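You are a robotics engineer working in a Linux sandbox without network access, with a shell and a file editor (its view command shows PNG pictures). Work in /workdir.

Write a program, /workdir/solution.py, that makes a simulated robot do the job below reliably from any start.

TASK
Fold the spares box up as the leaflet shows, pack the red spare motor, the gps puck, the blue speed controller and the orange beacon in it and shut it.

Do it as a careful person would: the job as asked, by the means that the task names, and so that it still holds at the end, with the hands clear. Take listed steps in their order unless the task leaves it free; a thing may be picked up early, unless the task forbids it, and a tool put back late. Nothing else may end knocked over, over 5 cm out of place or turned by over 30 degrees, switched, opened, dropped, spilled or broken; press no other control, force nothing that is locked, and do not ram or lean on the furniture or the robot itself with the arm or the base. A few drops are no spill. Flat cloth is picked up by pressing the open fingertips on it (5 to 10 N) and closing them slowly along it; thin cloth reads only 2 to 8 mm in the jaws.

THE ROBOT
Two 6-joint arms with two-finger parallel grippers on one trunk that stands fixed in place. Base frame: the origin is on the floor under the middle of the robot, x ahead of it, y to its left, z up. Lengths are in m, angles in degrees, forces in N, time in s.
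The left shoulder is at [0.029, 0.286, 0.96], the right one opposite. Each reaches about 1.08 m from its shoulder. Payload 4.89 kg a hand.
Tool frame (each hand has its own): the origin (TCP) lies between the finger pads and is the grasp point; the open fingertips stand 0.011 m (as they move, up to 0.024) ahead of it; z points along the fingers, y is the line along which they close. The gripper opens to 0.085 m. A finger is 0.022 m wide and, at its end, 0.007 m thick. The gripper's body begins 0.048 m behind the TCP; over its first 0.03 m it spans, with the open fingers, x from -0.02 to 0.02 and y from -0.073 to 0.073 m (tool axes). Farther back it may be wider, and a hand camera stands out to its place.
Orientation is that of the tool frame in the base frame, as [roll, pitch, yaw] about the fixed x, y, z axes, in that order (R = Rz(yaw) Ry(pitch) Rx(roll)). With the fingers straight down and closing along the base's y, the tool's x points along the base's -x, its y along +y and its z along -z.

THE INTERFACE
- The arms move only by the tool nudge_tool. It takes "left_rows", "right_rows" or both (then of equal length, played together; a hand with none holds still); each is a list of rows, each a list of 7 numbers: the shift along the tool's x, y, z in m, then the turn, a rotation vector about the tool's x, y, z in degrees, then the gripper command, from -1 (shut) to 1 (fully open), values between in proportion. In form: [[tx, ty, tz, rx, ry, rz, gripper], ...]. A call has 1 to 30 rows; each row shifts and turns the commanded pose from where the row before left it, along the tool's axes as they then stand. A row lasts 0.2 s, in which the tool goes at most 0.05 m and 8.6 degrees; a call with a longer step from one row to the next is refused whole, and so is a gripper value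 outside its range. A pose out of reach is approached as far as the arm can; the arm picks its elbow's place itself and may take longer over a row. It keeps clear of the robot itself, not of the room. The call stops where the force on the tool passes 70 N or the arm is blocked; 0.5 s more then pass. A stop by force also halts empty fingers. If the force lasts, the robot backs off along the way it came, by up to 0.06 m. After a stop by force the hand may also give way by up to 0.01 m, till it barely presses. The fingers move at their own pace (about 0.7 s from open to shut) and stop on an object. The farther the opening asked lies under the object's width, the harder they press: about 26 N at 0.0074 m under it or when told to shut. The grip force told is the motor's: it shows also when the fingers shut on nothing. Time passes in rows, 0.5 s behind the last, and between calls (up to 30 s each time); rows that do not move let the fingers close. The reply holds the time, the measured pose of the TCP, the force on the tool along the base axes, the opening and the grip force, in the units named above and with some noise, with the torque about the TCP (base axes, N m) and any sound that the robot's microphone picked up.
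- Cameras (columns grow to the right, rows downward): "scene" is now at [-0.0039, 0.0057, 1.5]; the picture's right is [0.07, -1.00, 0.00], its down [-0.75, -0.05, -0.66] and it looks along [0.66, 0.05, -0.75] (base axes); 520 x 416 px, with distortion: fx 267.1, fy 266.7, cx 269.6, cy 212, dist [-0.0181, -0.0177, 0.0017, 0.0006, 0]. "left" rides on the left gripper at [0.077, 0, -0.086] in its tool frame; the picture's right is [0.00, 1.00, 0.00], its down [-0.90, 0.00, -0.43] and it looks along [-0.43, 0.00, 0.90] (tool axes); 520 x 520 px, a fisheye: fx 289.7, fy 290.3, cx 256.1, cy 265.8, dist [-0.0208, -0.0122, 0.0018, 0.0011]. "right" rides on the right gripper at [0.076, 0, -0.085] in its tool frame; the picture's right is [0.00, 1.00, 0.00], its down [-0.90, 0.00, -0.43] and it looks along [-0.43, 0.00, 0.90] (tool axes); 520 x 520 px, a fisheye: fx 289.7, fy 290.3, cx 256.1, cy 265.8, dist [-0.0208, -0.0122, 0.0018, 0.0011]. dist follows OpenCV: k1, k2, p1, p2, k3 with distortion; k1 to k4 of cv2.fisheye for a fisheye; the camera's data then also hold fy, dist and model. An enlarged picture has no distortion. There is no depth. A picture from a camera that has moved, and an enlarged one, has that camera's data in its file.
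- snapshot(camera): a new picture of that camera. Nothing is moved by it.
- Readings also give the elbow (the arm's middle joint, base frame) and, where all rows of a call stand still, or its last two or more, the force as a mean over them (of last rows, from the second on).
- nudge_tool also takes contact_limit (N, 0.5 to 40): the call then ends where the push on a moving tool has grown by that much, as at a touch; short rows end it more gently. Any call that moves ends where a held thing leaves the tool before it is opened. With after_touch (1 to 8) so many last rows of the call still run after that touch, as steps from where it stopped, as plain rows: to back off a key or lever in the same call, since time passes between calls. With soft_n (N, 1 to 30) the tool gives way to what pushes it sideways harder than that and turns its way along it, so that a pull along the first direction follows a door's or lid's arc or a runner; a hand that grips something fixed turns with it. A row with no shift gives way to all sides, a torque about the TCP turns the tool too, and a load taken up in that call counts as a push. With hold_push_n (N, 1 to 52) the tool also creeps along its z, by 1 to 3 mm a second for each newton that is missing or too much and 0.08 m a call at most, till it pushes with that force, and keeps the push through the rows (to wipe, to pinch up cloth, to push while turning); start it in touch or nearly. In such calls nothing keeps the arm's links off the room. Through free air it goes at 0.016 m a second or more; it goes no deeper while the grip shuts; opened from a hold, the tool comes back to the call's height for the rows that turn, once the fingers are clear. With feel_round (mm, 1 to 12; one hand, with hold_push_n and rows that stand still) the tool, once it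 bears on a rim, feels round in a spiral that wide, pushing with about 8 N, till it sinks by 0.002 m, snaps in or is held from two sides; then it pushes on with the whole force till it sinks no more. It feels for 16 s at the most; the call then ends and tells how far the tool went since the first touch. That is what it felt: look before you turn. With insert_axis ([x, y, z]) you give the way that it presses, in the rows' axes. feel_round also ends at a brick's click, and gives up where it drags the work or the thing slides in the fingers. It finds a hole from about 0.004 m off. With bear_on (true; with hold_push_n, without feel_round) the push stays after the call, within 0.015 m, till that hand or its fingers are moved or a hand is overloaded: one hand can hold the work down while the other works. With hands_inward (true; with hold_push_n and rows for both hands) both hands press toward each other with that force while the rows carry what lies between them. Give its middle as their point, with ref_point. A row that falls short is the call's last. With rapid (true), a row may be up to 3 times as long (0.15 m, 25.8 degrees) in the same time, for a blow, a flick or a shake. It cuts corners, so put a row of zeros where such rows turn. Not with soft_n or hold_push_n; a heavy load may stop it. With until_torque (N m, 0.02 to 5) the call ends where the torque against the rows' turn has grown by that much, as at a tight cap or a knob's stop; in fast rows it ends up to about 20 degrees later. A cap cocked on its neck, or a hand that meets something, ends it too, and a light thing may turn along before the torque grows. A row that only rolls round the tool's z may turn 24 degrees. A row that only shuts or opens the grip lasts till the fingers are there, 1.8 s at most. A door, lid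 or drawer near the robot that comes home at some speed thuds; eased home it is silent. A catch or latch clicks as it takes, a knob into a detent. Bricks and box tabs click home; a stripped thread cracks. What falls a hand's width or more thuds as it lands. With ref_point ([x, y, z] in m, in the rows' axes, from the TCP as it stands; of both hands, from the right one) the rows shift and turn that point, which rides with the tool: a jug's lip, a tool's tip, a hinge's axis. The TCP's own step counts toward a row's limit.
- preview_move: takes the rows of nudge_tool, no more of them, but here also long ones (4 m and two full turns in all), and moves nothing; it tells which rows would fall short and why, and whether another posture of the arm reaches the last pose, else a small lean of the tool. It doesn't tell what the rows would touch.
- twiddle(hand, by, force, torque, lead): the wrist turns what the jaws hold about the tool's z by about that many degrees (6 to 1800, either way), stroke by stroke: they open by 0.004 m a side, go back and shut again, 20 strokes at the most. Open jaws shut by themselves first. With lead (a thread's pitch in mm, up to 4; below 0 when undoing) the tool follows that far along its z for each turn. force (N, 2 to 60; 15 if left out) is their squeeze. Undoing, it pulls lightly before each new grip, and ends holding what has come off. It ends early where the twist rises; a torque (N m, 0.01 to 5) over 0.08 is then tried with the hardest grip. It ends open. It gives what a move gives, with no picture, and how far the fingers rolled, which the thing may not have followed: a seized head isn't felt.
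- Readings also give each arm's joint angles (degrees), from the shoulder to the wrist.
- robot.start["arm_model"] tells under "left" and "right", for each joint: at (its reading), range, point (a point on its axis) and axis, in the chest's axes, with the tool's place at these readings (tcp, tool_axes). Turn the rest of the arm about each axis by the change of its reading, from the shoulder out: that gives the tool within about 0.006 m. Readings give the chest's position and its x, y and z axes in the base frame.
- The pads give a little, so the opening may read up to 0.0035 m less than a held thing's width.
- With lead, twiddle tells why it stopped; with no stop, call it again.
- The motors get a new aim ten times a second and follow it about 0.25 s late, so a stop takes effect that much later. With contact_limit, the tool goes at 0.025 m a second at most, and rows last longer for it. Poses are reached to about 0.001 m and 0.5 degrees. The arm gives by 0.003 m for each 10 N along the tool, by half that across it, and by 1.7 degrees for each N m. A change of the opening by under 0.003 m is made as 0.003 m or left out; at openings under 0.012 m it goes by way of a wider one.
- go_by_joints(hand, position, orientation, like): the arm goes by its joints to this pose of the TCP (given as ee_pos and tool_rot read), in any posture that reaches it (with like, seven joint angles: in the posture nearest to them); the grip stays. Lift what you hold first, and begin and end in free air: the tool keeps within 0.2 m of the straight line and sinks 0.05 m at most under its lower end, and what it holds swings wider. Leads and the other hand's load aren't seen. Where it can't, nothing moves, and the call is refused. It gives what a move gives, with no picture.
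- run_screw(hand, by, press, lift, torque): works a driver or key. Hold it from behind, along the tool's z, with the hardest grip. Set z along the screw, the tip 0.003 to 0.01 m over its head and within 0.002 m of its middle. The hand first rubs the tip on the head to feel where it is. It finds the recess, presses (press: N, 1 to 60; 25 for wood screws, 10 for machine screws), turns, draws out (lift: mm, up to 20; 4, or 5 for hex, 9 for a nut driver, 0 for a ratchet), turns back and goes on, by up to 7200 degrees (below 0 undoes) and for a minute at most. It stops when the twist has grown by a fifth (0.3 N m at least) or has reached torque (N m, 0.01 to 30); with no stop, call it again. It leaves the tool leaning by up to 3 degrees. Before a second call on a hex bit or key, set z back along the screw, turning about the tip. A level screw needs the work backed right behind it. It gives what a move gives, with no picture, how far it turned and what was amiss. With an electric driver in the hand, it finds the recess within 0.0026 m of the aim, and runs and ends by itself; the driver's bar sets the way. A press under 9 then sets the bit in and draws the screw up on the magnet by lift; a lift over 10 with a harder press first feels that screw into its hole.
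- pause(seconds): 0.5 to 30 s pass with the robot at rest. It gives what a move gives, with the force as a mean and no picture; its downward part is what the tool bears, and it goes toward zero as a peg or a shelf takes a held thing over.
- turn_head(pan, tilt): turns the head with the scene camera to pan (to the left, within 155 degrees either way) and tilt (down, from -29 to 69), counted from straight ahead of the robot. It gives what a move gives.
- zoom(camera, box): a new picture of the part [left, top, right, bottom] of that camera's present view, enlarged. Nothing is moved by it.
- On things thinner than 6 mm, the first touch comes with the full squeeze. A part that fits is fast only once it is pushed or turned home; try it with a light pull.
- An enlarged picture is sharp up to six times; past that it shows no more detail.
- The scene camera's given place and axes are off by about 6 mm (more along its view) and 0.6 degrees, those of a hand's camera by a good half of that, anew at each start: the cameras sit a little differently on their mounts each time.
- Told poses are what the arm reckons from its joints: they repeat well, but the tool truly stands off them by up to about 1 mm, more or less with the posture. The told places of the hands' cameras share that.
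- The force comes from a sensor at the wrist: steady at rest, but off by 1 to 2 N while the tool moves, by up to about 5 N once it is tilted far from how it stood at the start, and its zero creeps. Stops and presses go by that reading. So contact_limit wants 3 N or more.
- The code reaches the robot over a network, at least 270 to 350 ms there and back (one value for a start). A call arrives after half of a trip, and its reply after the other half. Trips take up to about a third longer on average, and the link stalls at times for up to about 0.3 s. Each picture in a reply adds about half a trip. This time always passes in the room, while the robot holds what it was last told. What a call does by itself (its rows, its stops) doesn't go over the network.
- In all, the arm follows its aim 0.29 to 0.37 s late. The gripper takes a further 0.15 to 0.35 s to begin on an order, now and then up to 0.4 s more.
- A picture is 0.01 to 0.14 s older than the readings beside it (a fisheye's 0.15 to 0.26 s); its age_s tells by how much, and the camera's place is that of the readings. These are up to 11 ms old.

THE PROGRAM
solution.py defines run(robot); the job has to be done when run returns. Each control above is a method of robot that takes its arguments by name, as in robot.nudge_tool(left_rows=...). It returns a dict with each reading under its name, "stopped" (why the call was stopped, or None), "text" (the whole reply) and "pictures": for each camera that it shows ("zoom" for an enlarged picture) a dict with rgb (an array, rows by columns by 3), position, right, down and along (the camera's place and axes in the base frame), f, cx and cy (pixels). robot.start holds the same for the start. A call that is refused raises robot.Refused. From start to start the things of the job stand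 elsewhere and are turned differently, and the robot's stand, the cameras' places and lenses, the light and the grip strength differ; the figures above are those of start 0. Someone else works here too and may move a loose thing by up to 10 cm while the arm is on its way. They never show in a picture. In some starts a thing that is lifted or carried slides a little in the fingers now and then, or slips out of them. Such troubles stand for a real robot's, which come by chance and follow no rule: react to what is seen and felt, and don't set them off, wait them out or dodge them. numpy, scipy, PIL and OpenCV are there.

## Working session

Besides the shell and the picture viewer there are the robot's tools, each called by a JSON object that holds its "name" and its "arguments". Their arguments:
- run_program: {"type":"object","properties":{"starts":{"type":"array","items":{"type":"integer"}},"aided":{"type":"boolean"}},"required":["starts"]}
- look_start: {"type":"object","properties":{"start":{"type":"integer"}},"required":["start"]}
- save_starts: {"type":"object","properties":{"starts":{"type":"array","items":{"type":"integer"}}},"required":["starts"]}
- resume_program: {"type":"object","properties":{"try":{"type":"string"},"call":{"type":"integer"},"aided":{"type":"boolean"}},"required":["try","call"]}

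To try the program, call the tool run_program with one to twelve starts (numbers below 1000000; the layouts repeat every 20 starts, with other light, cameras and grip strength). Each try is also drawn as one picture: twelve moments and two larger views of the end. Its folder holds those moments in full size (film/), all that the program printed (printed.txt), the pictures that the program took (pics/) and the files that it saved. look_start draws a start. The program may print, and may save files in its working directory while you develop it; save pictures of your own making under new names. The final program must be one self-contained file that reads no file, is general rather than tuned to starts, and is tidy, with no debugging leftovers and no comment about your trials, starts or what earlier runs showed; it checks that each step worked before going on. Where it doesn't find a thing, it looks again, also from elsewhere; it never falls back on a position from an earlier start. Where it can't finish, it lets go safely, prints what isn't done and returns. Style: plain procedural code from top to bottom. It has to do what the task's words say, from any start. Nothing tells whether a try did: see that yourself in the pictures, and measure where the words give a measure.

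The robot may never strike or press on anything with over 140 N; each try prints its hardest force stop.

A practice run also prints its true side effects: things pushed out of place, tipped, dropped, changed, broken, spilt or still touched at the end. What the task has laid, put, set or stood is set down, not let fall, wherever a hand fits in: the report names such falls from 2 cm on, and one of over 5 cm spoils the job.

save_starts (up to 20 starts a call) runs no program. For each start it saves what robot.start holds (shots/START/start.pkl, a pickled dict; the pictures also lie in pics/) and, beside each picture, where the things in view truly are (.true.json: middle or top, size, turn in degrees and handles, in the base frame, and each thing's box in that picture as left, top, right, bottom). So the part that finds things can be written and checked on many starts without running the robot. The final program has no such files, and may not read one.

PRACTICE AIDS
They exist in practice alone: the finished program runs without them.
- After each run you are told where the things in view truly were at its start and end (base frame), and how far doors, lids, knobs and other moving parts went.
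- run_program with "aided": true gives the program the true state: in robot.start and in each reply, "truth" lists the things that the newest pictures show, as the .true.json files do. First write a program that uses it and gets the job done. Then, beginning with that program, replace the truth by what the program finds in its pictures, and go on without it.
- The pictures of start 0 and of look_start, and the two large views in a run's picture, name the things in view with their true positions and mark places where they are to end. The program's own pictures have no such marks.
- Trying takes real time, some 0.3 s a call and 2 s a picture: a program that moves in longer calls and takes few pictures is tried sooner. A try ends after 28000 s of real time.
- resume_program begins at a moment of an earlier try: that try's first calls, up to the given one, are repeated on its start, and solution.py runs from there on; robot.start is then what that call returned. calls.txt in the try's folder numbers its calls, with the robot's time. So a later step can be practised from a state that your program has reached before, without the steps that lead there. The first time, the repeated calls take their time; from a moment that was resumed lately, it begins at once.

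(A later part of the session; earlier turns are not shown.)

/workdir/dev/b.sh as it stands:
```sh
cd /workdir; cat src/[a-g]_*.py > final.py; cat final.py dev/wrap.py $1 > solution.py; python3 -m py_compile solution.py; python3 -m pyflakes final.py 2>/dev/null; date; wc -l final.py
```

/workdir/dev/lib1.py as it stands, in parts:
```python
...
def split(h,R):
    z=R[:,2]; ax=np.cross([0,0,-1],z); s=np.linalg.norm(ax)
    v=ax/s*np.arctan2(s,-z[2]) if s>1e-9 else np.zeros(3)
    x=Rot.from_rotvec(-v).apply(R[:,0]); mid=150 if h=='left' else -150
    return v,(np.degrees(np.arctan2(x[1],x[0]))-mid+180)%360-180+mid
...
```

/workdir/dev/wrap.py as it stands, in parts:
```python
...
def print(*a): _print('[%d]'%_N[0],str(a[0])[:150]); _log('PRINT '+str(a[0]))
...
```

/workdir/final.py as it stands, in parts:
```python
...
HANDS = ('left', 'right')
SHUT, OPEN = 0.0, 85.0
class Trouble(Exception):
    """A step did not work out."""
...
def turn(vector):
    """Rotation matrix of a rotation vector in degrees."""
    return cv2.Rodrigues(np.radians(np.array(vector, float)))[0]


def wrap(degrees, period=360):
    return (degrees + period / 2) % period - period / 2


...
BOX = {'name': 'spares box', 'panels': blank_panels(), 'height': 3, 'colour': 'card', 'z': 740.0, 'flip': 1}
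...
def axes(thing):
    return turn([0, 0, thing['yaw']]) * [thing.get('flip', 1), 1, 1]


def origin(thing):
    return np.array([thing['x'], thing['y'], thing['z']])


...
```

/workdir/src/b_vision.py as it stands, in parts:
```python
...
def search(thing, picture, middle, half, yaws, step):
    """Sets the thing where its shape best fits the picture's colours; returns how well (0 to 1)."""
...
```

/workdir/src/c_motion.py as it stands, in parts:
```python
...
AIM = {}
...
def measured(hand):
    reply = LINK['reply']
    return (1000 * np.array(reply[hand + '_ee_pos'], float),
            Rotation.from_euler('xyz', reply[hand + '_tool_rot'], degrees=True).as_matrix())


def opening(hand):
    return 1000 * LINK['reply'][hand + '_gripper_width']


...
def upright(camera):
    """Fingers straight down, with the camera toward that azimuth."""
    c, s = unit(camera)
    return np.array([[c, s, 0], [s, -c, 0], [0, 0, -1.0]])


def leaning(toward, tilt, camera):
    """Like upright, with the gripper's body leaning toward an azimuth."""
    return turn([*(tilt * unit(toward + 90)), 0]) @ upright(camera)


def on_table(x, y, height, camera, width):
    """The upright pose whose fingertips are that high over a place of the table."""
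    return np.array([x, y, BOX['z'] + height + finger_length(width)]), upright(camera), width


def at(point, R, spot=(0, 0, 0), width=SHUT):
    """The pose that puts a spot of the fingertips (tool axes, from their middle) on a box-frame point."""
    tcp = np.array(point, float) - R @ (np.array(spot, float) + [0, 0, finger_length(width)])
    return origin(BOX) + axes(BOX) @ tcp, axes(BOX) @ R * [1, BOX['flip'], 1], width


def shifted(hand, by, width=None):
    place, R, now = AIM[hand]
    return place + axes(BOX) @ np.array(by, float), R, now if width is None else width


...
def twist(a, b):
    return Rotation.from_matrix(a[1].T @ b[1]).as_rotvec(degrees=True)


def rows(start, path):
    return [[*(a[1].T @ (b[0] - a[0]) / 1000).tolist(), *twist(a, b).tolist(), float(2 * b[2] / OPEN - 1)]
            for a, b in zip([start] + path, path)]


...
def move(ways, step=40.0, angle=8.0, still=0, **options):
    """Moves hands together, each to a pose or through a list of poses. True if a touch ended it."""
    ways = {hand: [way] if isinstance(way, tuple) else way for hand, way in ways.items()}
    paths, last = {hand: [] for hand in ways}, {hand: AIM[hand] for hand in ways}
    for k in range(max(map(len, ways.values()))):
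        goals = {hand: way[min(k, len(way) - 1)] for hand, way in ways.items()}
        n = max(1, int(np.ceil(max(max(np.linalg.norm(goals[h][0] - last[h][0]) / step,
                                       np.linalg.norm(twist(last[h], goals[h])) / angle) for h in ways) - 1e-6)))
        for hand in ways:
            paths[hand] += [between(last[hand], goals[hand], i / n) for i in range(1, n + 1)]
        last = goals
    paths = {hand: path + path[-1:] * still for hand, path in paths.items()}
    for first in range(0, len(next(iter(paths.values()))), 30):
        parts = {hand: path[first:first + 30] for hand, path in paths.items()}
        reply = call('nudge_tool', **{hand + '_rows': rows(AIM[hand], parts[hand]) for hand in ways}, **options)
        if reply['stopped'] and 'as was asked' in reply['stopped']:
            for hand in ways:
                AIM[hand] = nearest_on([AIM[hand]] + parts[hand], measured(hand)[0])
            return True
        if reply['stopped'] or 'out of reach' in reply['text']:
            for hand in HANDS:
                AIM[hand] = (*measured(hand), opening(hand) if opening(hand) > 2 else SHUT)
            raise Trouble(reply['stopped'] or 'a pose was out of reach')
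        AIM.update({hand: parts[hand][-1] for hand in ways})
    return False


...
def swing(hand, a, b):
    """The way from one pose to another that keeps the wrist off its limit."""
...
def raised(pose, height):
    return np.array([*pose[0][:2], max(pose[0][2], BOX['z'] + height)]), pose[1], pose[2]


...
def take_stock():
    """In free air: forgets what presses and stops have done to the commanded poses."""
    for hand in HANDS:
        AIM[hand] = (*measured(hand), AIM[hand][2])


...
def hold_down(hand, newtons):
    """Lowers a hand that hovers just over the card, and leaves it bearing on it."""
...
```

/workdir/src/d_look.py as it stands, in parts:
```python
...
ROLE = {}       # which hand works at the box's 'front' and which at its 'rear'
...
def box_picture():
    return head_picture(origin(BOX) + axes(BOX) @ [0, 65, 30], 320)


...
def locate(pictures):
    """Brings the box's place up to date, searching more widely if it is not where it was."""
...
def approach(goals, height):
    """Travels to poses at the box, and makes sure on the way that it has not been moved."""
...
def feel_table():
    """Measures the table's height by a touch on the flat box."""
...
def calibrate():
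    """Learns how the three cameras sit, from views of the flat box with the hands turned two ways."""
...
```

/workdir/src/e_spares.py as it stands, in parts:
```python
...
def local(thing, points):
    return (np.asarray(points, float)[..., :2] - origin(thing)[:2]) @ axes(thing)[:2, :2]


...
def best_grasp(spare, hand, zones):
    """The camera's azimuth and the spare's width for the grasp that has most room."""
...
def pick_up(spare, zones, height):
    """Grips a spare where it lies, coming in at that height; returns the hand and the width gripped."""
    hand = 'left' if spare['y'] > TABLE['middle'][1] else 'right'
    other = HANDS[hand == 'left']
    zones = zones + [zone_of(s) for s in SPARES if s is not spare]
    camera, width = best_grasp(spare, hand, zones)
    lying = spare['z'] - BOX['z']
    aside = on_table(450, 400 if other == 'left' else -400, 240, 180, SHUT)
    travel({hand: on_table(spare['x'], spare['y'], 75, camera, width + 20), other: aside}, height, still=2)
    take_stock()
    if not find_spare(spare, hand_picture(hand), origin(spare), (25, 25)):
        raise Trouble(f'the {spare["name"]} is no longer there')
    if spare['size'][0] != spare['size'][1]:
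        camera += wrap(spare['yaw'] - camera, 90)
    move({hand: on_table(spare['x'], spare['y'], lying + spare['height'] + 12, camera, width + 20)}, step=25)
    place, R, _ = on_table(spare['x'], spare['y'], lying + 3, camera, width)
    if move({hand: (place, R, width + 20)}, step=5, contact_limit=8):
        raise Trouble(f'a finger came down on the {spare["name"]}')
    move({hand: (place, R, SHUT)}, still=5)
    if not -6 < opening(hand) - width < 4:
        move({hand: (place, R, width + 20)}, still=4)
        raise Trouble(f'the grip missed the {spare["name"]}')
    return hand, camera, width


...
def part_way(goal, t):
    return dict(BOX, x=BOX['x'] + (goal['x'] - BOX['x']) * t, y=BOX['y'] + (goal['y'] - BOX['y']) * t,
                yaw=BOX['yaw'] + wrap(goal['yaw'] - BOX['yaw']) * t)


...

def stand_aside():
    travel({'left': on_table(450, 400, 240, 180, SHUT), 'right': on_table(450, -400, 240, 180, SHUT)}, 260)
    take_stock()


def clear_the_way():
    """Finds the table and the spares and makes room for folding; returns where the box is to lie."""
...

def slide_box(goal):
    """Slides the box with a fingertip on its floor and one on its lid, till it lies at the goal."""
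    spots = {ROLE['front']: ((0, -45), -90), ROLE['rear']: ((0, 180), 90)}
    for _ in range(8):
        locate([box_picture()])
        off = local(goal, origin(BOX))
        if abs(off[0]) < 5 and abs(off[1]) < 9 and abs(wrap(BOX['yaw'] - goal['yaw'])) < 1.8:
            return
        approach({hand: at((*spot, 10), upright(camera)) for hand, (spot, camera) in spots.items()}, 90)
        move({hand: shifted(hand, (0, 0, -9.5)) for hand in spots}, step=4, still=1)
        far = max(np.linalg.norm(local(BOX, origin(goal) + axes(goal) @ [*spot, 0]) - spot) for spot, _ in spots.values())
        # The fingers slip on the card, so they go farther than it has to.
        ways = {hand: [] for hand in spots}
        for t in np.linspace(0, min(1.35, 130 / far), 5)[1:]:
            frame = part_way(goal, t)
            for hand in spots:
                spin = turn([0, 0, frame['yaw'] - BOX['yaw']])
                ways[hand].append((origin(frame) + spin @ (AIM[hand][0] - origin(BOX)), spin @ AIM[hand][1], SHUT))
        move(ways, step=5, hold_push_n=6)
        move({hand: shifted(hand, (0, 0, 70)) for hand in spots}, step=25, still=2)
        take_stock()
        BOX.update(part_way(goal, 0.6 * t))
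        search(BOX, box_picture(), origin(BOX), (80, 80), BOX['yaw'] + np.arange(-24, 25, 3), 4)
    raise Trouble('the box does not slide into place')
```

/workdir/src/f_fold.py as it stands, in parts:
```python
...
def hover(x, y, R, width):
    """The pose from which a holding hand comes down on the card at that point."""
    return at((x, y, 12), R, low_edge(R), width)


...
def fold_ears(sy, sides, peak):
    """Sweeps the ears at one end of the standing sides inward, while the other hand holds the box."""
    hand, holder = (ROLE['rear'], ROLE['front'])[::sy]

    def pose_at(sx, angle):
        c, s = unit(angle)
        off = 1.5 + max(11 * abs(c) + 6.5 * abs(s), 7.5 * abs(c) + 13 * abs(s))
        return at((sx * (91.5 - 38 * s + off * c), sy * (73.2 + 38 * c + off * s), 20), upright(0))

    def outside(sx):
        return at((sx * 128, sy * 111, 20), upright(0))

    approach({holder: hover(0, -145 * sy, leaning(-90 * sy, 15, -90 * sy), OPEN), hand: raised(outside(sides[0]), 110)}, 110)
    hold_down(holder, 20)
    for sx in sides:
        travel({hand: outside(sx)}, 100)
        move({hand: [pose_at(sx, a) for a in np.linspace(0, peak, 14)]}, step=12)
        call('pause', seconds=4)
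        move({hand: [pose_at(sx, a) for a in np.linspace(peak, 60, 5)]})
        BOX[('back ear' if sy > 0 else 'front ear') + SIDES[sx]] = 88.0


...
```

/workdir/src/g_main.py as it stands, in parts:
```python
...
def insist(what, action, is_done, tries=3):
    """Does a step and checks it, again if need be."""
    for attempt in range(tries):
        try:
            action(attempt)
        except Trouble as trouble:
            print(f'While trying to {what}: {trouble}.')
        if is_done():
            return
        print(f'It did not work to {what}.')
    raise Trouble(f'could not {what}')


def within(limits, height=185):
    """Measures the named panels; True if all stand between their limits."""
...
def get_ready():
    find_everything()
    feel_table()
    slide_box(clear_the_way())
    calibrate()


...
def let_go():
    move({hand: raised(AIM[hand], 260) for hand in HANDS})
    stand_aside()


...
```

View /workdir/runs/038_start0/film.png

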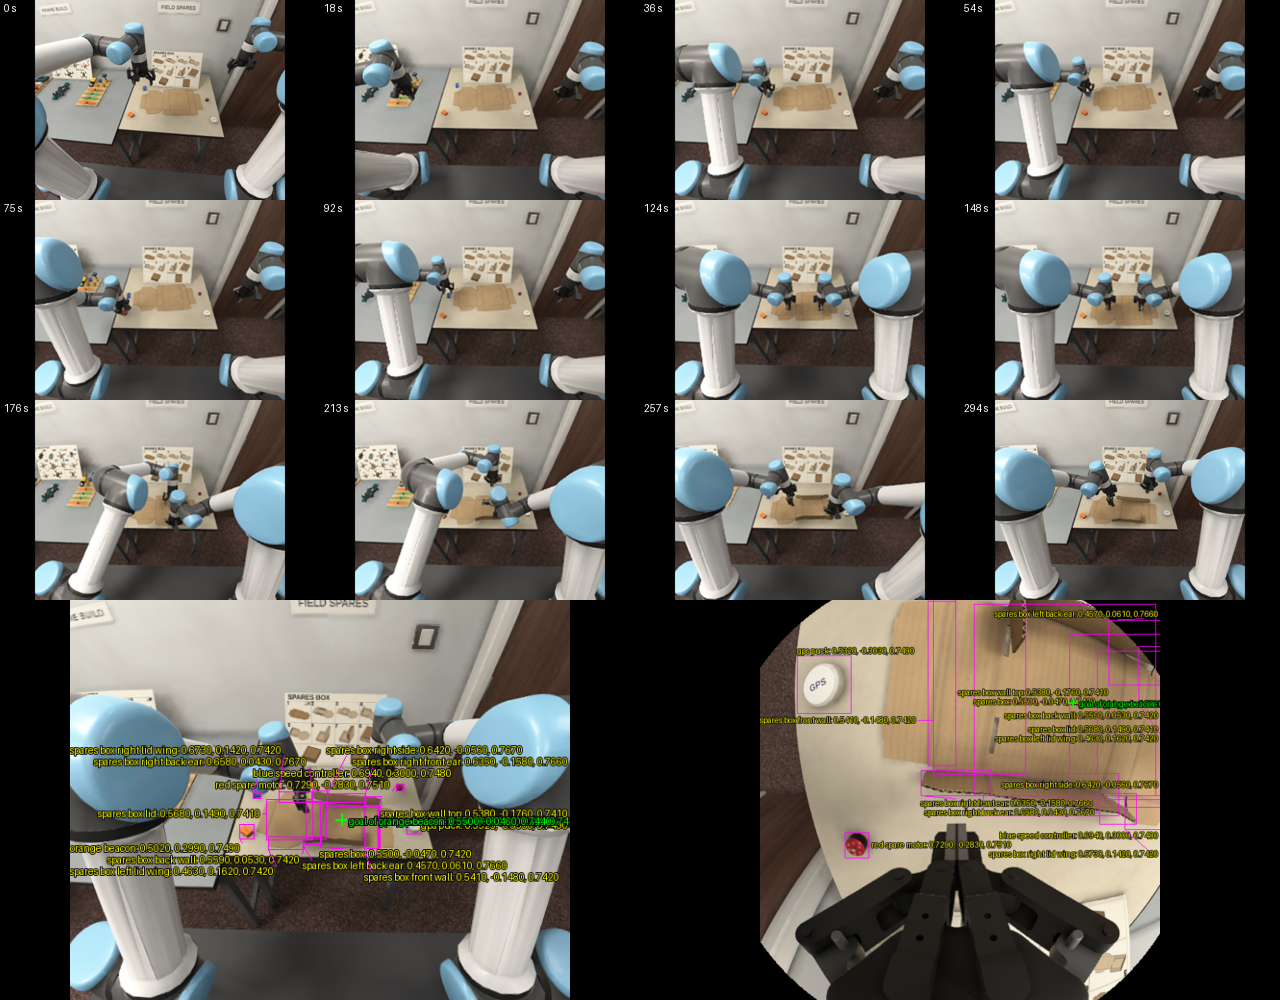

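```bash
cd /workdir && python3 - <<'EOF'
import re
def sub(f,a,b,n=1):
    s=open(f).read(); assert s.count(a)>=1,(f,a); open(f,'w').write(s.replace(a,b) if n==0 else s.replace(a,b,n))
f='src/c_motion.py'
sub(f,'''        if reply['stopped'] or 'out of reach' in reply['text']:
            for hand in HANDS:
                AIM[hand] = (*measured(hand), opening(hand) if opening(hand) > 2 else SHUT)
            raise Trouble(reply['stopped'] or 'a pose was out of reach')
        AIM.update({hand: parts[hand][-1] for hand in ways})
    return False
''','''        stop = reply['stopped'] or ('a pose was out of reach' if 'out of reach' in reply['text'] else '')
        if not stop:
            AIM.update({hand: parts[hand][-1] for hand in ways})
            continue
        take_stock()
        # Open fingers that spring back from a press look to the robot as if they had lost something.
        if 'left the tool' in stop and any(f'({h} hand)' in stop and AIM[h][2] > SHUT for h in HANDS):
            done = first + np.argmin(sum(np.array([distance(p, AIM[h]) for p in parts[h]]) for h in ways))
            return move({hand: paths[hand][done:] for hand in ways}, step, angle, **options)
        raise Trouble(stop.split(';')[0])
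    return False
''')
sub(f,'''def rows(start, path):''','''def distance(a, b):
    return np.linalg.norm(b[0] - a[0]) + 5 * np.linalg.norm(twist(a, b))


def rows(start, path):''')
sub(f,'''    """In free air: forgets what presses and stops have done to the commanded poses."""''','''    """Forgets what presses and stops have done to the commanded poses."""''')
f='src/f_fold.py'
sub(f,'''    approach({holder: hover(0, -145 * sy, leaning(-90 * sy, 15, -90 * sy), OPEN), hand: raised(outside(sides[0]), 110)}, 110)
    hold_down(holder, 20)
''','''    hold = hover(0, 70 if sy < 0 else -115, leaning(-90 * sy, 25, -90 * sy), OPEN)
    approach({holder: hold, hand: raised(outside(sides[0]), 110)}, 110)
    hold_down(holder, 42)
''')
f='src/e_spares.py'
s=open(f).read()
i=s.index('def slide_box')
s=s[:i]+'''def is_near(goal, slack=1):
    off = np.abs([*local(goal, origin(BOX)), wrap(BOX['yaw'] - goal['yaw'])])
    return bool(np.all(off < slack * np.array([5, 10, 2])))


def slide_box(goal):
    """Slides the box with a fingertip near each end, till it lies at the goal."""
    spots = {ROLE['front']: ((0, -110 if BOX['front'] < 5 else -20), -90), ROLE['rear']: ((0, 245), 90)}
    for _ in range(8):
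        locate([box_picture()])
        if is_near(goal):
            return
        approach({hand: at((*spot, 10), upright(camera)) for hand, (spot, camera) in spots.items()}, 90)
        move({hand: shifted(hand, (0, 0, -9.5)) for hand in spots}, step=4, still=1)
        # The fingers slip on the card, most of all in turning it, so they go farther than it has to.
        pivot = axes(BOX) @ [0, 65, 0]
        shift = 1.4 * (origin(goal) + axes(goal) @ [0, 65, 0] - origin(BOX) - pivot)
        spin = 1.9 * wrap(goal['yaw'] - BOX['yaw'])
        share = min(1, 130 / (np.linalg.norm(shift) + 3 * abs(spin)))
        middle = origin(BOX) + pivot
        move({hand: [(middle + t * shift + turn([0, 0, t * spin]) @ (AIM[hand][0] - middle),
                      turn([0, 0, t * spin / 2]) @ AIM[hand][1], SHUT) for t in np.linspace(0, share, 5)[1:]]
              for hand in spots}, step=10, hold_push_n=6)
        move({hand: shifted(hand, (0, 0, 70)) for hand in spots}, step=25, still=2)
        take_stock()
        BOX.update(part_way(goal, 0.9 * share))
        search(BOX, box_picture(), origin(BOX), (80, 80), BOX['yaw'] + np.arange(-24, 25, 3), 4)
    locate([box_picture()])
    if not is_near(goal, 2):
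        raise Trouble('the box does not slide into place')


'''
s=s.replace('''    if spare['size'][0] != spare['size'][1]:
        camera += wrap(spare['yaw'] - camera, 90)
    move({hand: on_table(spare['x'], spare['y'], lying + spare['height'] + 12, camera, width + 20)}, step=25)
''','''    camera, width = best_grasp(spare, hand, zones)
    move({hand: swing(hand, AIM[hand], on_table(spare['x'], spare['y'], 75, camera, width + 20))
          + [on_table(spare['x'], spare['y'], lying + spare['height'] + 12, camera, width + 20)]}, step=25, angle=8.5)
''')
open(f,'w').write(s)
f='src/g_main.py'
sub(f,'''        if is_done():
            return
        print(f'It did not work to {what}.')
''','''        try:
            if is_done():
                return
        except Trouble as trouble:
            print(f'While checking: {trouble}.')
        print(f'It did not work to {what}.')
''')
sub(f,'''    feel_table()
    slide_box(clear_the_way())
''','''    feel_table()
    calibrate()
    slide_box(clear_the_way())
''')
sub(f,'''    move({hand: raised(AIM[hand], 260) for hand in HANDS})
    stand_aside()
''','''    try:
        stand_aside()
    except Trouble as trouble:
        print(f'While drawing back: {trouble}.')
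''')
EOF
sh dev/b.sh; cat dev/mock.py; python3 dev/mock.py | tail -5
```

```text
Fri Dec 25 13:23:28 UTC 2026
1232 final.py
import pickle,sys,os
os.chdir('/tmp')
exec(open('/workdir/final.py').read())
class R:
    Refused=KeyError
    def __init__(s):
        s.start=pickle.load(open('/workdir/shots/2/start.pkl','rb')); s.r=dict(s.start); s.t=0; s.n=0
        s.P={h:[np.array(s.r[h+'_ee_pos'],float),Rotation.from_euler('xyz',s.r[h+'_tool_rot'],degrees=True).as_matrix()] for h in HANDS}
    def nudge_tool(s,**k):
        r=dict(s.r,stopped=None,text=''); s.n+=1
        for h in HANDS:
            rows_=k.get(h+'_rows') or []
            if 'contact_limit' in k and k['contact_limit']<8 and rows_: rows_=rows_[:max(1,len(rows_)*2//3)]; r['stopped']='as was asked'
            assert len(rows_)<=30
            for w in rows_:
                assert np.linalg.norm(w[:3])<=0.05 and np.linalg.norm(w[3:6])<=8.6 and -1<=w[6]<=1,w
                s.P[h][0]=s.P[h][0]+s.P[h][1]@w[:3]; s.P[h][1]=s.P[h][1]@turn(w[3:6]); r[h+'_gripper_width']=(w[6]+1)*0.0425 if w[6]>-1 else s.held
            r[h+'_ee_pos']=s.P[h][0]; r[h+'_tool_rot']=Rotation.from_matrix(s.P[h][1]).as_euler('xyz',degrees=True)
            assert s.P[h][0][2]>0.72,s.P[h][0]
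        s.t+=0.9+0.2*max(len(k.get(h+'_rows') or []) for h in HANDS); s.r=r; return r
    held=0
    def pause(s,seconds): s.t+=seconds; return dict(s.r,stopped=None)
for flip in (1,-1):
    rb=R(); LINK.update(robot=rb,reply=rb.start); AIM.update({h:(*measured(h),OPEN) for h in HANDS})
    BOX.update({n:0. for n in BOX['panels']}); BOX.update(x=520.,y=65.*flip+20,yaw=90+90.*flip+10,flip=flip); ROLE.update(front=HANDS[flip<0],rear=HANDS[flip>0])
    TABLE.update(near=360,right=-350,left=350,middle=np.array([580,0.]),half=np.array([220,350]))
    for sp,p in zip(SPARES,((660,-229),(754,-94),(755,121),(639,310))): sp.update(x=p[0],y=p[1],z=740.,yaw=20.)
    locate=lambda p:None; box_picture=table_picture=lambda:None; hand_picture=lambda h:None; push_until=lambda *a:1.5; search=lambda *a:None; find_spare=lambda *a:True
    def T(n,f,*a):
        t=rb.t
        try: f(*a)
        except Trouble as e: print('T',e)
        stand_back(185); print(n,round(rb.t-t),end='; ')
    g=work_place(); print(g['x'],g['y'],[s['name'] for s in in_the_way(g)])
    T('feel',feel_table); BOX['z']=740.; [sp.update(z=740.) for sp in SPARES]
    rb.held=0.028; T('aside',put_aside,SPARES[0],g); rb.held=0
    T('slide',slide_box,g)
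    T('side',fold_side,1,152); T('side',fold_side,-1,152); T('ears',fold_ears,-1,[1,-1],155); T('ears',fold_ears,1,[1,-1],155); T('front',fold_front); T('tabs',press_tabs); T('back',fold_back); T('wing',fold_wing,-1); T('wing',fold_wing,1); T('flap',fold_lid_flap); T('lower',lower_tray)
    for sp in SPARES: rb.held=sp['size'][1]/1000; T('pack',pack,sp); print(is_packed(sp),end=' ')
    rb.held=0; T('shut',shut_lid); let_go(); print(rb.t,rb.n)
518 90 []
feel 16; aside 22; slide 12; side 36; side 36; ears 40; ears 40; front 50; tabs 10; back 30; wing 37; wing 37; flap 34; lower 20; pack 25; True pack 24; True pack 25; True pack 25; True shut 52; 575.1999999999996 200
518 -65 []
feel 15; aside 22; slide 12; side 36; side 36; ears 40; ears 40; front 50; tabs 10; back 30; wing 37; wing 37; flap 34; lower 20; pack 24; True pack 24; True pack 26; True pack 26; True shut 52; 574.5999999999996 200
```

{"name": "run_program", "arguments": {"starts": [0,2,6,19], "aided": true}}

```text
start 0: the program ran to its end; ended at 275 s after 127 calls; force stops 1, the hardest at 72 N; side effects: none; picture: runs/039_start0/film.png
truly, at the start (base frame, m): spares box middle [0.698, -0.055, 0.741], turned 5.0 degrees; red spare motor middle [0.729, -0.283, 0.751], turned 52.0 degrees; spares box inside top [0.698, -0.053, 0.743], turned 5.0 degrees; gps puck middle [0.532, -0.303, 0.749], turned 104.0 degrees; blue speed controller middle [0.825, 0.25, 0.748], turned 11.0 degrees; orange beacon middle [0.528, 0.295, 0.749], turned 56.0 degrees; spares box left lid wing middle [0.577, 0.136, 0.741], turned to 0.0 degrees (shut 90.0, open 0.0); spares box left back ear middle [0.575, 0.036, 0.741], turned to 0.0 degrees (shut 90.0, open 0.0); spares box lid middle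 [0.683, 0.142, 0.741], turned to 0.0 degrees (shut 90.0, open 0.0); spares box lid flap middle [0.675, 0.233, 0.741], turned to 0.0 degrees (shut 90.0, open 0.0); spares box inner wall middle [0.711, -0.211, 0.741], turned to 0.0 degrees (shut 90.0, open 0.0); spares box back wall middle [0.69, 0.046, 0.741], turned to -0.0 degrees (shut 90.0, open 0.0); spares box wall top middle [0.709, -0.184, 0.741], turned to -0.0 degrees (shut 90.0, open 0.0); spares box front wall middle [0.706, -0.156, 0.741], turned to -0.0 degrees (shut 90.0, open 0.0); spares box left side middle [0.583, -0.064, 0.741], turned to 0.0 degrees (shut 90.0, open 0.0); spares box left front ear middle [0.591, -0.166, 0.741], turned to -0.0 degrees (shut 90.0, open 0.0)
truly, at the end (base frame, m): spares box middle [0.59, -0.024, 0.742], turned 4.0 degrees; red spare motor middle [0.729, -0.283, 0.751], turned 52.0 degrees; spares box inside top [0.59, -0.022, 0.744], turned 4.0 degrees; gps puck middle [0.532, -0.303, 0.749], turned 104.0 degrees; blue speed controller middle [0.723, 0.314, 0.748], turned 10.0 degrees; orange beacon middle [0.512, 0.314, 0.749], turned 50.0 degrees; spares box right front ear middle [0.662, -0.09, 0.772], turned to 92.9 degrees (shut 90.0, open 0.0); spares box back wall middle [0.583, 0.077, 0.742], turned to 0.5 degrees (shut 90.0, open 0.0); spares box left back ear middle [0.485, 0.07, 0.765], turned to -8.5 degrees (shut 90.0, open 0.0); spares box right back ear middle [0.684, 0.084, 0.764], turned to -12.5 degrees (shut 90.0, open 0.0); spares box right side middle [0.685, -0.017, 0.767], turned to 80.3 degrees (shut 90.0, open 0.0); spares box left side middle [0.497, -0.03, 0.767], turned to 85.5 degrees (shut 90.0, open 0.0); spares box front wall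 middle [0.597, -0.125, 0.742], turned to -2.0 degrees (shut 90.0, open 0.0); spares box wall top middle [0.599, -0.152, 0.742], turned to 0.6 degrees (shut 90.0, open 0.0); spares box inner wall middle [0.601, -0.18, 0.742], turned to 0.8 degrees (shut 90.0, open 0.0); spares box left front ear middle [0.531, -0.099, 0.77], turned to 93.4 degrees (shut 90.0, open 0.0)
truly, parts that move: spares box left lid wing turns from 90 (shut) to 0 (open) degrees: 0 at the start, 0 to 0.1 on the way, 0.1 at the end; spares box left back ear turns from 90 (shut) to 0 (open) degrees: 0 at the start, -23.2 to 0.1 on the way, -8.5 at the end; spares box lid turns from 90 (shut) to 0 (open) degrees: 0 at the start, -0.6 to 0.1 on the way, -0.6 at the end; spares box lid flap turns from 90 (shut) to 0 (open) degrees: 0 at the start, 0 to 0.1 on the way, 0.1 at the end; spares box inner wall turns from 90 (shut) to 0 (open) degrees: 0 at the start, 0 to 1.2 on the way, 0.8 at the end; spares box back wall turns from 90 (shut) to 0 (open) degrees: -0 at the start, -0.1 to 0.7 on the way, 0.5 at the end; spares box wall top turns from 90 (shut) to 0 (open) degrees: -0 at the start, -0 to 1.5 on the way, 0.6 at the end; spares box front wall turns from 90 (shut) to 0 (open) degrees: -0 at the start, -2.5 to -0 on the way, -2 at the end
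[108] While trying to turn the front ears in: stopped in row 15 (right hand): the force on the tool passed its limit at 72 N (the readings are from after th
[112] It did not work to turn the front ears in.
n.py", line 511, in travel
    move({hand: [ups[hand]] + way + way[-1:] * (n - len(way)) + [goals[hand]] for hand, way in across.items()},
    ~~~~^^^^^^^^^^^^^^^^^^^^^^^^^^^^^^^^^^^^^^^^^^^^^^^^^^^^^^^^^^^^^^^^^^^^^^^^^^^^^^^^^^^^^^^^^^^^^^^^^^^^^^^
         step=49, angle=8.5, still=still)
         ^^^^^^^^^^^^^^^^^^^^^^^^^^^^^^^^
  File "solution.py", line 1267, in move
    res=_move(ways,**k); return res
  File "solution.py", line 473, in move
    return move({hand: paths[hand][done:] for hand in ways}, step, angle, **options)
TypeError: move() takes 1 positional argument but 3 were given

end t 274.6

start 2: the program ran to its end; ended at 204 s after 95 calls; force stops 0; side effects: none; picture: runs/039_start2/film.png
truly, at the start (base frame, m): spares box middle [0.529, 0.071, 0.741], turned -176.0 degrees; red spare motor middle [0.662, -0.229, 0.751], turned 39.0 degrees; spares box inside top [0.529, 0.069, 0.743], turned -176.0 degrees; gps puck middle [0.754, -0.094, 0.749], turned -155.0 degrees; blue speed controller middle [0.755, 0.121, 0.748], turned 7.0 degrees; orange beacon middle [0.639, 0.31, 0.749], turned -103.0 degrees; spares box lid flap middle [0.548, -0.217, 0.741], turned to 0.0 degrees (shut 90.0, open 0.0); spares box left lid wing middle [0.647, -0.122, 0.741], turned to 0.0 degrees (shut 90.0, open 0.0); spares box lid middle [0.542, -0.126, 0.741], turned to 0.0 degrees (shut 90.0, open 0.0); spares box left front ear middle [0.638, 0.18, 0.741], turned to -0.0 degrees (shut 90.0, open 0.0); spares box left back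 ear middle [0.651, -0.022, 0.741], turned to 0.0 degrees (shut 90.0, open 0.0); gps mast middle [0.827, 0.667, 0.79], turned 90.0 degrees; spares box inner wall middle [0.519, 0.227, 0.741], turned to 0.0 degrees (shut 90.0, open 0.0); spares box right lid wing middle [0.436, -0.136, 0.741], turned to 0.0 degrees (shut 90.0, open 0.0); spares box wall top middle [0.521, 0.2, 0.741], turned to -0.0 degrees (shut 90.0, open 0.0); spares box back wall middle [0.536, -0.03, 0.741], turned to -0.0 degrees (shut 90.0, open 0.0)
truly, at the end (base frame, m): spares box middle [0.54, 0.025, 0.742], turned 167.0 degrees; spares box inside top [0.54, 0.024, 0.744], turned 167.0 degrees; gps puck middle [0.754, -0.094, 0.749], turned -155.0 degrees; blue speed controller middle [0.755, 0.121, 0.748], turned 7.0 degrees; orange beacon middle [0.639, 0.31, 0.749], turned -103.0 degrees; spares box right side middle [0.449, 0.046, 0.767], turned to 86.4 degrees (shut 90.0, open 0.0); spares box back wall middle [0.517, -0.073, 0.742], turned to 0.4 degrees (shut 90.0, open 0.0); spares box left side middle [0.631, 0.004, 0.767], turned to 86.6 degrees (shut 90.0, open 0.0); spares box right front ear middle [0.494, 0.109, 0.769], turned to 94.8 degrees (shut 90.0, open 0.0); spares box inner wall middle [0.575, 0.178, 0.742], turned to 1.1 degrees (shut 90.0, open 0.0); spares box left front ear middle [0.644, 0.105, 0.768], turned to 19.9 degrees (shut 90.0, open 0.0); spares box wall top middle [0.569, 0.151, 0.742], turned to -0.4 degrees (shut 90.0, open 0.0); spares box right back ear middle [0.422, -0.05, 0.765], turned to -10.8 degrees (shut 90.0, open 0.0); spares box front wall middle [0.563, 0.124, 0.742], turned to -1.5 degrees (shut 90.0, open 0.0); spares box left back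 ear middle [0.614, -0.094, 0.765], turned to -12.2 degrees (shut 90.0, open 0.0); spares box lid middle [0.496, -0.167, 0.741], turned to 0.1 degrees (shut 90.0, open 0.0)
truly, parts that move: spares box lid flap turns from 90 (shut) to 0 (open) degrees: 0 at the start, 0 to 0.1 on the way, 0.1 at the end; spares box left lid wing turns from 90 (shut) to 0 (open) degrees: 0 at the start, 0 to 0.1 on the way, 0.1 at the end; spares box lid turns from 90 (shut) to 0 (open) degrees: 0 at the start, -0.7 to 0.1 on the way, 0.1 at the end; spares box left front ear turns from 90 (shut) to 0 (open) degrees: -0 at the start, -27.9 to 19.9 on the way, 19.9 at the end; spares box left back ear turns from 90 (shut) to 0 (open) degrees: 0 at the start, -27.9 to 0.1 on the way, -12.2 at the end; spares box inner wall turns from 90 (shut) to 0 (open) degrees: 0 at the start, 0 to 1.2 on the way, 1.1 at the end; spares box right lid wing turns from 90 (shut) to 0 (open) degrees: 0 at the start, 0 to 0.1 on the way, 0.1 at the end; spares box wall top turns from 90 (shut) to 0 (open) degrees: -0 at the start, -0.7 to 0.4 on the way, -0.4 at the end
n.py", line 511, in travel
    move({hand: [ups[hand]] + way + way[-1:] * (n - len(way)) + [goals[hand]] for hand, way in across.items()},
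    ~~~~^^^^^^^^^^^^^^^^^^^^^^^^^^^^^^^^^^^^^^^^^^^^^^^^^^^^^^^^^^^^^^^^^^^^^^^^^^^^^^^^^^^^^^^^^^^^^^^^^^^^^^^
         step=49, angle=8.5, still=still)
         ^^^^^^^^^^^^^^^^^^^^^^^^^^^^^^^^
  File "solution.py", line 1267, in move
    res=_move(ways,**k); return res
  File "solution.py", line 473, in move
    return move({hand: paths[hand][done:] for hand in ways}, step, angle, **options)
TypeError: move() takes 1 positional argument but 3 were given

end t 203.6

start 6: the program ran to its end; ended at 323 s after 162 calls; force stops 1, the hardest at 73 N; side effects: none; picture: runs/039_start6/film.png
truly, at the start (base frame, m): spares box middle [0.461, -0.039, 0.741], turned 149.0 degrees; red spare motor middle [0.598, -0.256, 0.751], turned -74.0 degrees; spares box inside top [0.461, -0.04, 0.743], turned 149.0 degrees; gps puck middle [0.732, -0.276, 0.749], turned 4.0 degrees; blue speed controller middle [0.605, 0.256, 0.748], turned 28.0 degrees; orange beacon middle [0.663, 0.155, 0.749], turned 29.0 degrees; spares box inner wall middle [0.543, 0.095, 0.741], turned to -0.0 degrees (shut 90.0, open 0.0); spares box left back ear middle [0.508, -0.185, 0.741], turned to 0.0 degrees (shut 90.0, open 0.0); spares box wall top middle [0.529, 0.071, 0.741], turned to -0.0 degrees (shut 90.0, open 0.0); spares box left lid wing middle [0.447, -0.265, 0.741], turned to 0.0 degrees (shut 90.0, open 0.0); spares box left front ear middle [0.614, -0.012, 0.741], turned to -0.0 degrees (shut 90.0, open 0.0); box leaflet middle [0.858, -0.014, 0.873], turned -86.0 degrees; spares box front wall middle [0.514, 0.048, 0.741], turned to -0.0 degrees (shut 90.0, open 0.0); spares box left side middle [0.561, -0.099, 0.741], turned to 0.0 degrees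 (shut 90.0, open 0.0); spares box right front ear middle [0.416, 0.109, 0.741], turned to -0.0 degrees (shut 90.0, open 0.0); spares box lid middle [0.359, -0.207, 0.741], turned to -0.0 degrees (shut 90.0, open 0.0)
truly, at the end (base frame, m): spares box middle [0.52, -0.002, 0.742], turned 176.0 degrees; spares box inside top [0.52, -0.004, 0.744], turned 176.0 degrees; blue speed controller middle [0.605, 0.256, 0.748], turned 28.0 degrees; orange beacon middle [0.368, 0.212, 0.749], turned 36.0 degrees; spares box left front ear middle [0.592, 0.065, 0.772], turned to 91.2 degrees (shut 90.0, open 0.0); spares box back wall middle [0.513, -0.103, 0.742], turned to 0.5 degrees (shut 90.0, open 0.0); spares box right back ear middle [0.415, -0.096, 0.765], turned to -11.7 degrees (shut 90.0, open 0.0); spares box left back ear middle [0.615, -0.109, 0.764], turned to -12.6 degrees (shut 90.0, open 0.0); spares box right side middle [0.427, 0.004, 0.767], turned to 86.6 degrees (shut 90.0, open 0.0); spares box left side middle [0.616, -0.009, 0.767], turned to 79.9 degrees (shut 90.0, open 0.0); spares box front wall middle [0.527, 0.099, 0.742], turned to -2.3 degrees (shut 90.0, open 0.0); spares box wall top middle [0.529, 0.127, 0.742], turned to 0.7 degrees (shut 90.0, open 0.0); spares box inner wall middle [0.53, 0.154, 0.742], turned to 1.0 degrees (shut 90.0, open 0.0); spares box right front ear middle [0.456, 0.094, 0.769], turned to 50.3 degrees (shut 90.0, open 0.0); spares box lid middle [0.507, -0.199, 0.741], turned to 0.1 degrees (shut 90.0, open 0.0); spares box left lid wing middle [0.612, -0.209, 0.742], turned to 0.1 degrees (shut 90.0, open 0.0)
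truly, parts that move: spares box inner wall turns from 90 (shut) to 0 (open) degrees: -0 at the start, -0 to 1.1 on the way, 1 at the end; spares box left back ear turns from 90 (shut) to 0 (open) degrees: 0 at the start, -27.9 to 0.1 on the way, -12.6 at the end; spares box wall top turns from 90 (shut) to 0 (open) degrees: -0 at the start, -0 to 0.9 on the way, 0.7 at the end; spares box left lid wing turns from 90 (shut) to 0 (open) degrees: 0 at the start, 0 to 0.3 on the way, 0.1 at the end; spares box left front ear turns from 90 (shut) to 0 (open) degrees: -0 at the start, -27.9 to 155.5 on the way, 91.2 at the end; spares box front wall turns from 90 (shut) to 0 (open) degrees: -0 at the start, -2.3 to -0 on the way, -2.3 at the end; spares box left side turns from 90 (shut) to 0 (open) degrees: 0 at the start, 0 to 146.7 on the way, 79.9 at the end; spares box right front ear turns from 90 (shut) to 0 (open) degrees: -0 at the start, -27.9 to 52.4 on the way, 50.3 at the end
[35] Making room: the grip missed the orange beacon.
[147] While trying to turn the front ears in: stopped in row 15 (left hand): the force on the tool passed its limit at 73 N (the readings are from after the
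[151] It did not work to turn the front ears in.
n.py", line 511, in travel
    move({hand: [ups[hand]] + way + way[-1:] * (n - len(way)) + [goals[hand]] for hand, way in across.items()},
    ~~~~^^^^^^^^^^^^^^^^^^^^^^^^^^^^^^^^^^^^^^^^^^^^^^^^^^^^^^^^^^^^^^^^^^^^^^^^^^^^^^^^^^^^^^^^^^^^^^^^^^^^^^^
         step=49, angle=8.5, still=still)
         ^^^^^^^^^^^^^^^^^^^^^^^^^^^^^^^^
  File "solution.py", line 1267, in move
    res=_move(ways,**k); return res
  File "solution.py", line 473, in move
    return move({hand: paths[hand][done:] for hand in ways}, step, angle, **options)
TypeError: move() takes 1 positional argument but 3 were given

end t 323.2

start 19: the program ran to its end; ended at 209 s after 100 calls; force stops 0; side effects: none; picture: runs/039_start19/film.png
truly, at the start (base frame, m): spares box middle [0.555, 0.049, 0.741], turned 159.0 degrees; red spare motor middle [0.76, -0.301, 0.751], turned 37.0 degrees; spares box inside top [0.554, 0.048, 0.743], turned 159.0 degrees; gps puck middle [0.498, -0.318, 0.749], turned 129.0 degrees; blue speed controller middle [0.767, 0.253, 0.748], turned -25.0 degrees; orange beacon middle [0.664, 0.276, 0.749], turned 19.0 degrees; spares box inner wall middle [0.612, 0.195, 0.741], turned to -0.0 degrees (shut 90.0, open 0.0); spares box wall top middle [0.602, 0.17, 0.741], turned to -0.0 degrees (shut 90.0, open 0.0); spares box left lid wing middle [0.58, -0.176, 0.741], turned to 0.0 degrees (shut 90.0, open 0.0); spares box front wall middle [0.592, 0.144, 0.741], turned to -0.0 degrees (shut 90.0, open 0.0); spares box right front ear middle [0.484, 0.187, 0.741], turned to -0.0 degrees (shut 90.0, open 0.0); spares box lid middle [0.483, -0.134, 0.741], turned to -0.0 degrees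 (shut 90.0, open 0.0); spares box left back ear middle [0.626, -0.087, 0.741], turned to 0.0 degrees (shut 90.0, open 0.0); spares box lid flap middle [0.45, -0.22, 0.741], turned to 0.0 degrees (shut 90.0, open 0.0); spares box left front ear middle [0.7, 0.102, 0.741], turned to -0.0 degrees (shut 90.0, open 0.0); spares box back wall middle [0.518, -0.045, 0.741], turned to -0.0 degrees (shut 90.0, open 0.0)
truly, at the end (base frame, m): spares box middle [0.58, 0.046, 0.742], turned 178.0 degrees; spares box inside top [0.58, 0.044, 0.743], turned 178.0 degrees; gps puck middle [0.498, -0.318, 0.749], turned 129.0 degrees; blue speed controller middle [0.767, 0.253, 0.748], turned -25.0 degrees; orange beacon middle [0.664, 0.276, 0.749], turned 19.0 degrees; spares box back wall middle [0.577, -0.055, 0.742], turned to 0.1 degrees (shut 90.0, open 0.0); spares box left front ear middle [0.69, 0.145, 0.761], turned to -7.9 degrees (shut 90.0, open 0.0); spares box right side middle [0.483, 0.049, 0.765], turned to 76.2 degrees (shut 90.0, open 0.0); spares box right back ear middle [0.474, -0.051, 0.764], turned to -12.5 degrees (shut 90.0, open 0.0); spares box front wall middle [0.583, 0.147, 0.742], turned to -0.1 degrees (shut 90.0, open 0.0); spares box wall top middle [0.584, 0.175, 0.742], turned to 0.2 degrees (shut 90.0, open 0.0); spares box inner wall middle [0.585, 0.203, 0.742], turned to 1.2 degrees (shut 90.0, open 0.0); spares box left back ear middle [0.684, -0.058, 0.761], turned to -8.2 degrees (shut 90.0, open 0.0); spares box left side middle [0.683, 0.043, 0.763], turned to 61.1 degrees (shut 90.0, open 0.0); spares box right front ear middle [0.513, 0.119, 0.772], turned to 95.8 degrees (shut 90.0, open 0.0); spares box lid middle [0.574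, -0.151, 0.742], turned to -0.1 degrees (shut 90.0, open 0.0)
truly, parts that move: spares box inner wall turns from 90 (shut) to 0 (open) degrees: -0 at the start, -0 to 1.2 on the way, 1.2 at the end; spares box wall top turns from 90 (shut) to 0 (open) degrees: -0 at the start, -0 to 0.3 on the way, 0.2 at the end; spares box left lid wing turns from 90 (shut) to 0 (open) degrees: 0 at the start, 0 to 0.1 on the way, 0.1 at the end; spares box front wall turns from 90 (shut) to 0 (open) degrees: -0 at the start, -0.1 to -0 on the way, -0.1 at the end; spares box right front ear turns from 90 (shut) to 0 (open) degrees: -0 at the start, -27.9 to 165.4 on the way, 95.8 at the end; spares box lid turns from 90 (shut) to 0 (open) degrees: -0 at the start, -0.3 to -0 on the way, -0.1 at the end; spares box left back ear turns from 90 (shut) to 0 (open) degrees: 0 at the start, -26.8 to 0.1 on the way, -8.2 at the end; spares box lid flap turns from 90 (shut) to 0 (open) degrees: 0 at the start, 0 to 0.2 on the way, 0.1 at the end
n.py", line 511, in travel
    move({hand: [ups[hand]] + way + way[-1:] * (n - len(way)) + [goals[hand]] for hand, way in across.items()},
    ~~~~^^^^^^^^^^^^^^^^^^^^^^^^^^^^^^^^^^^^^^^^^^^^^^^^^^^^^^^^^^^^^^^^^^^^^^^^^^^^^^^^^^^^^^^^^^^^^^^^^^^^^^^
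         step=49, angle=8.5, still=still)
         ^^^^^^^^^^^^^^^^^^^^^^^^^^^^^^^^
  File "solution.py", line 1267, in move
    res=_move(ways,**k); return res
  File "solution.py", line 473, in move
    return move({hand: paths[hand][done:] for hand in ways}, step, angle, **options)
TypeError: move() takes 1 positional argument but 3 were given

end t 209.3
```

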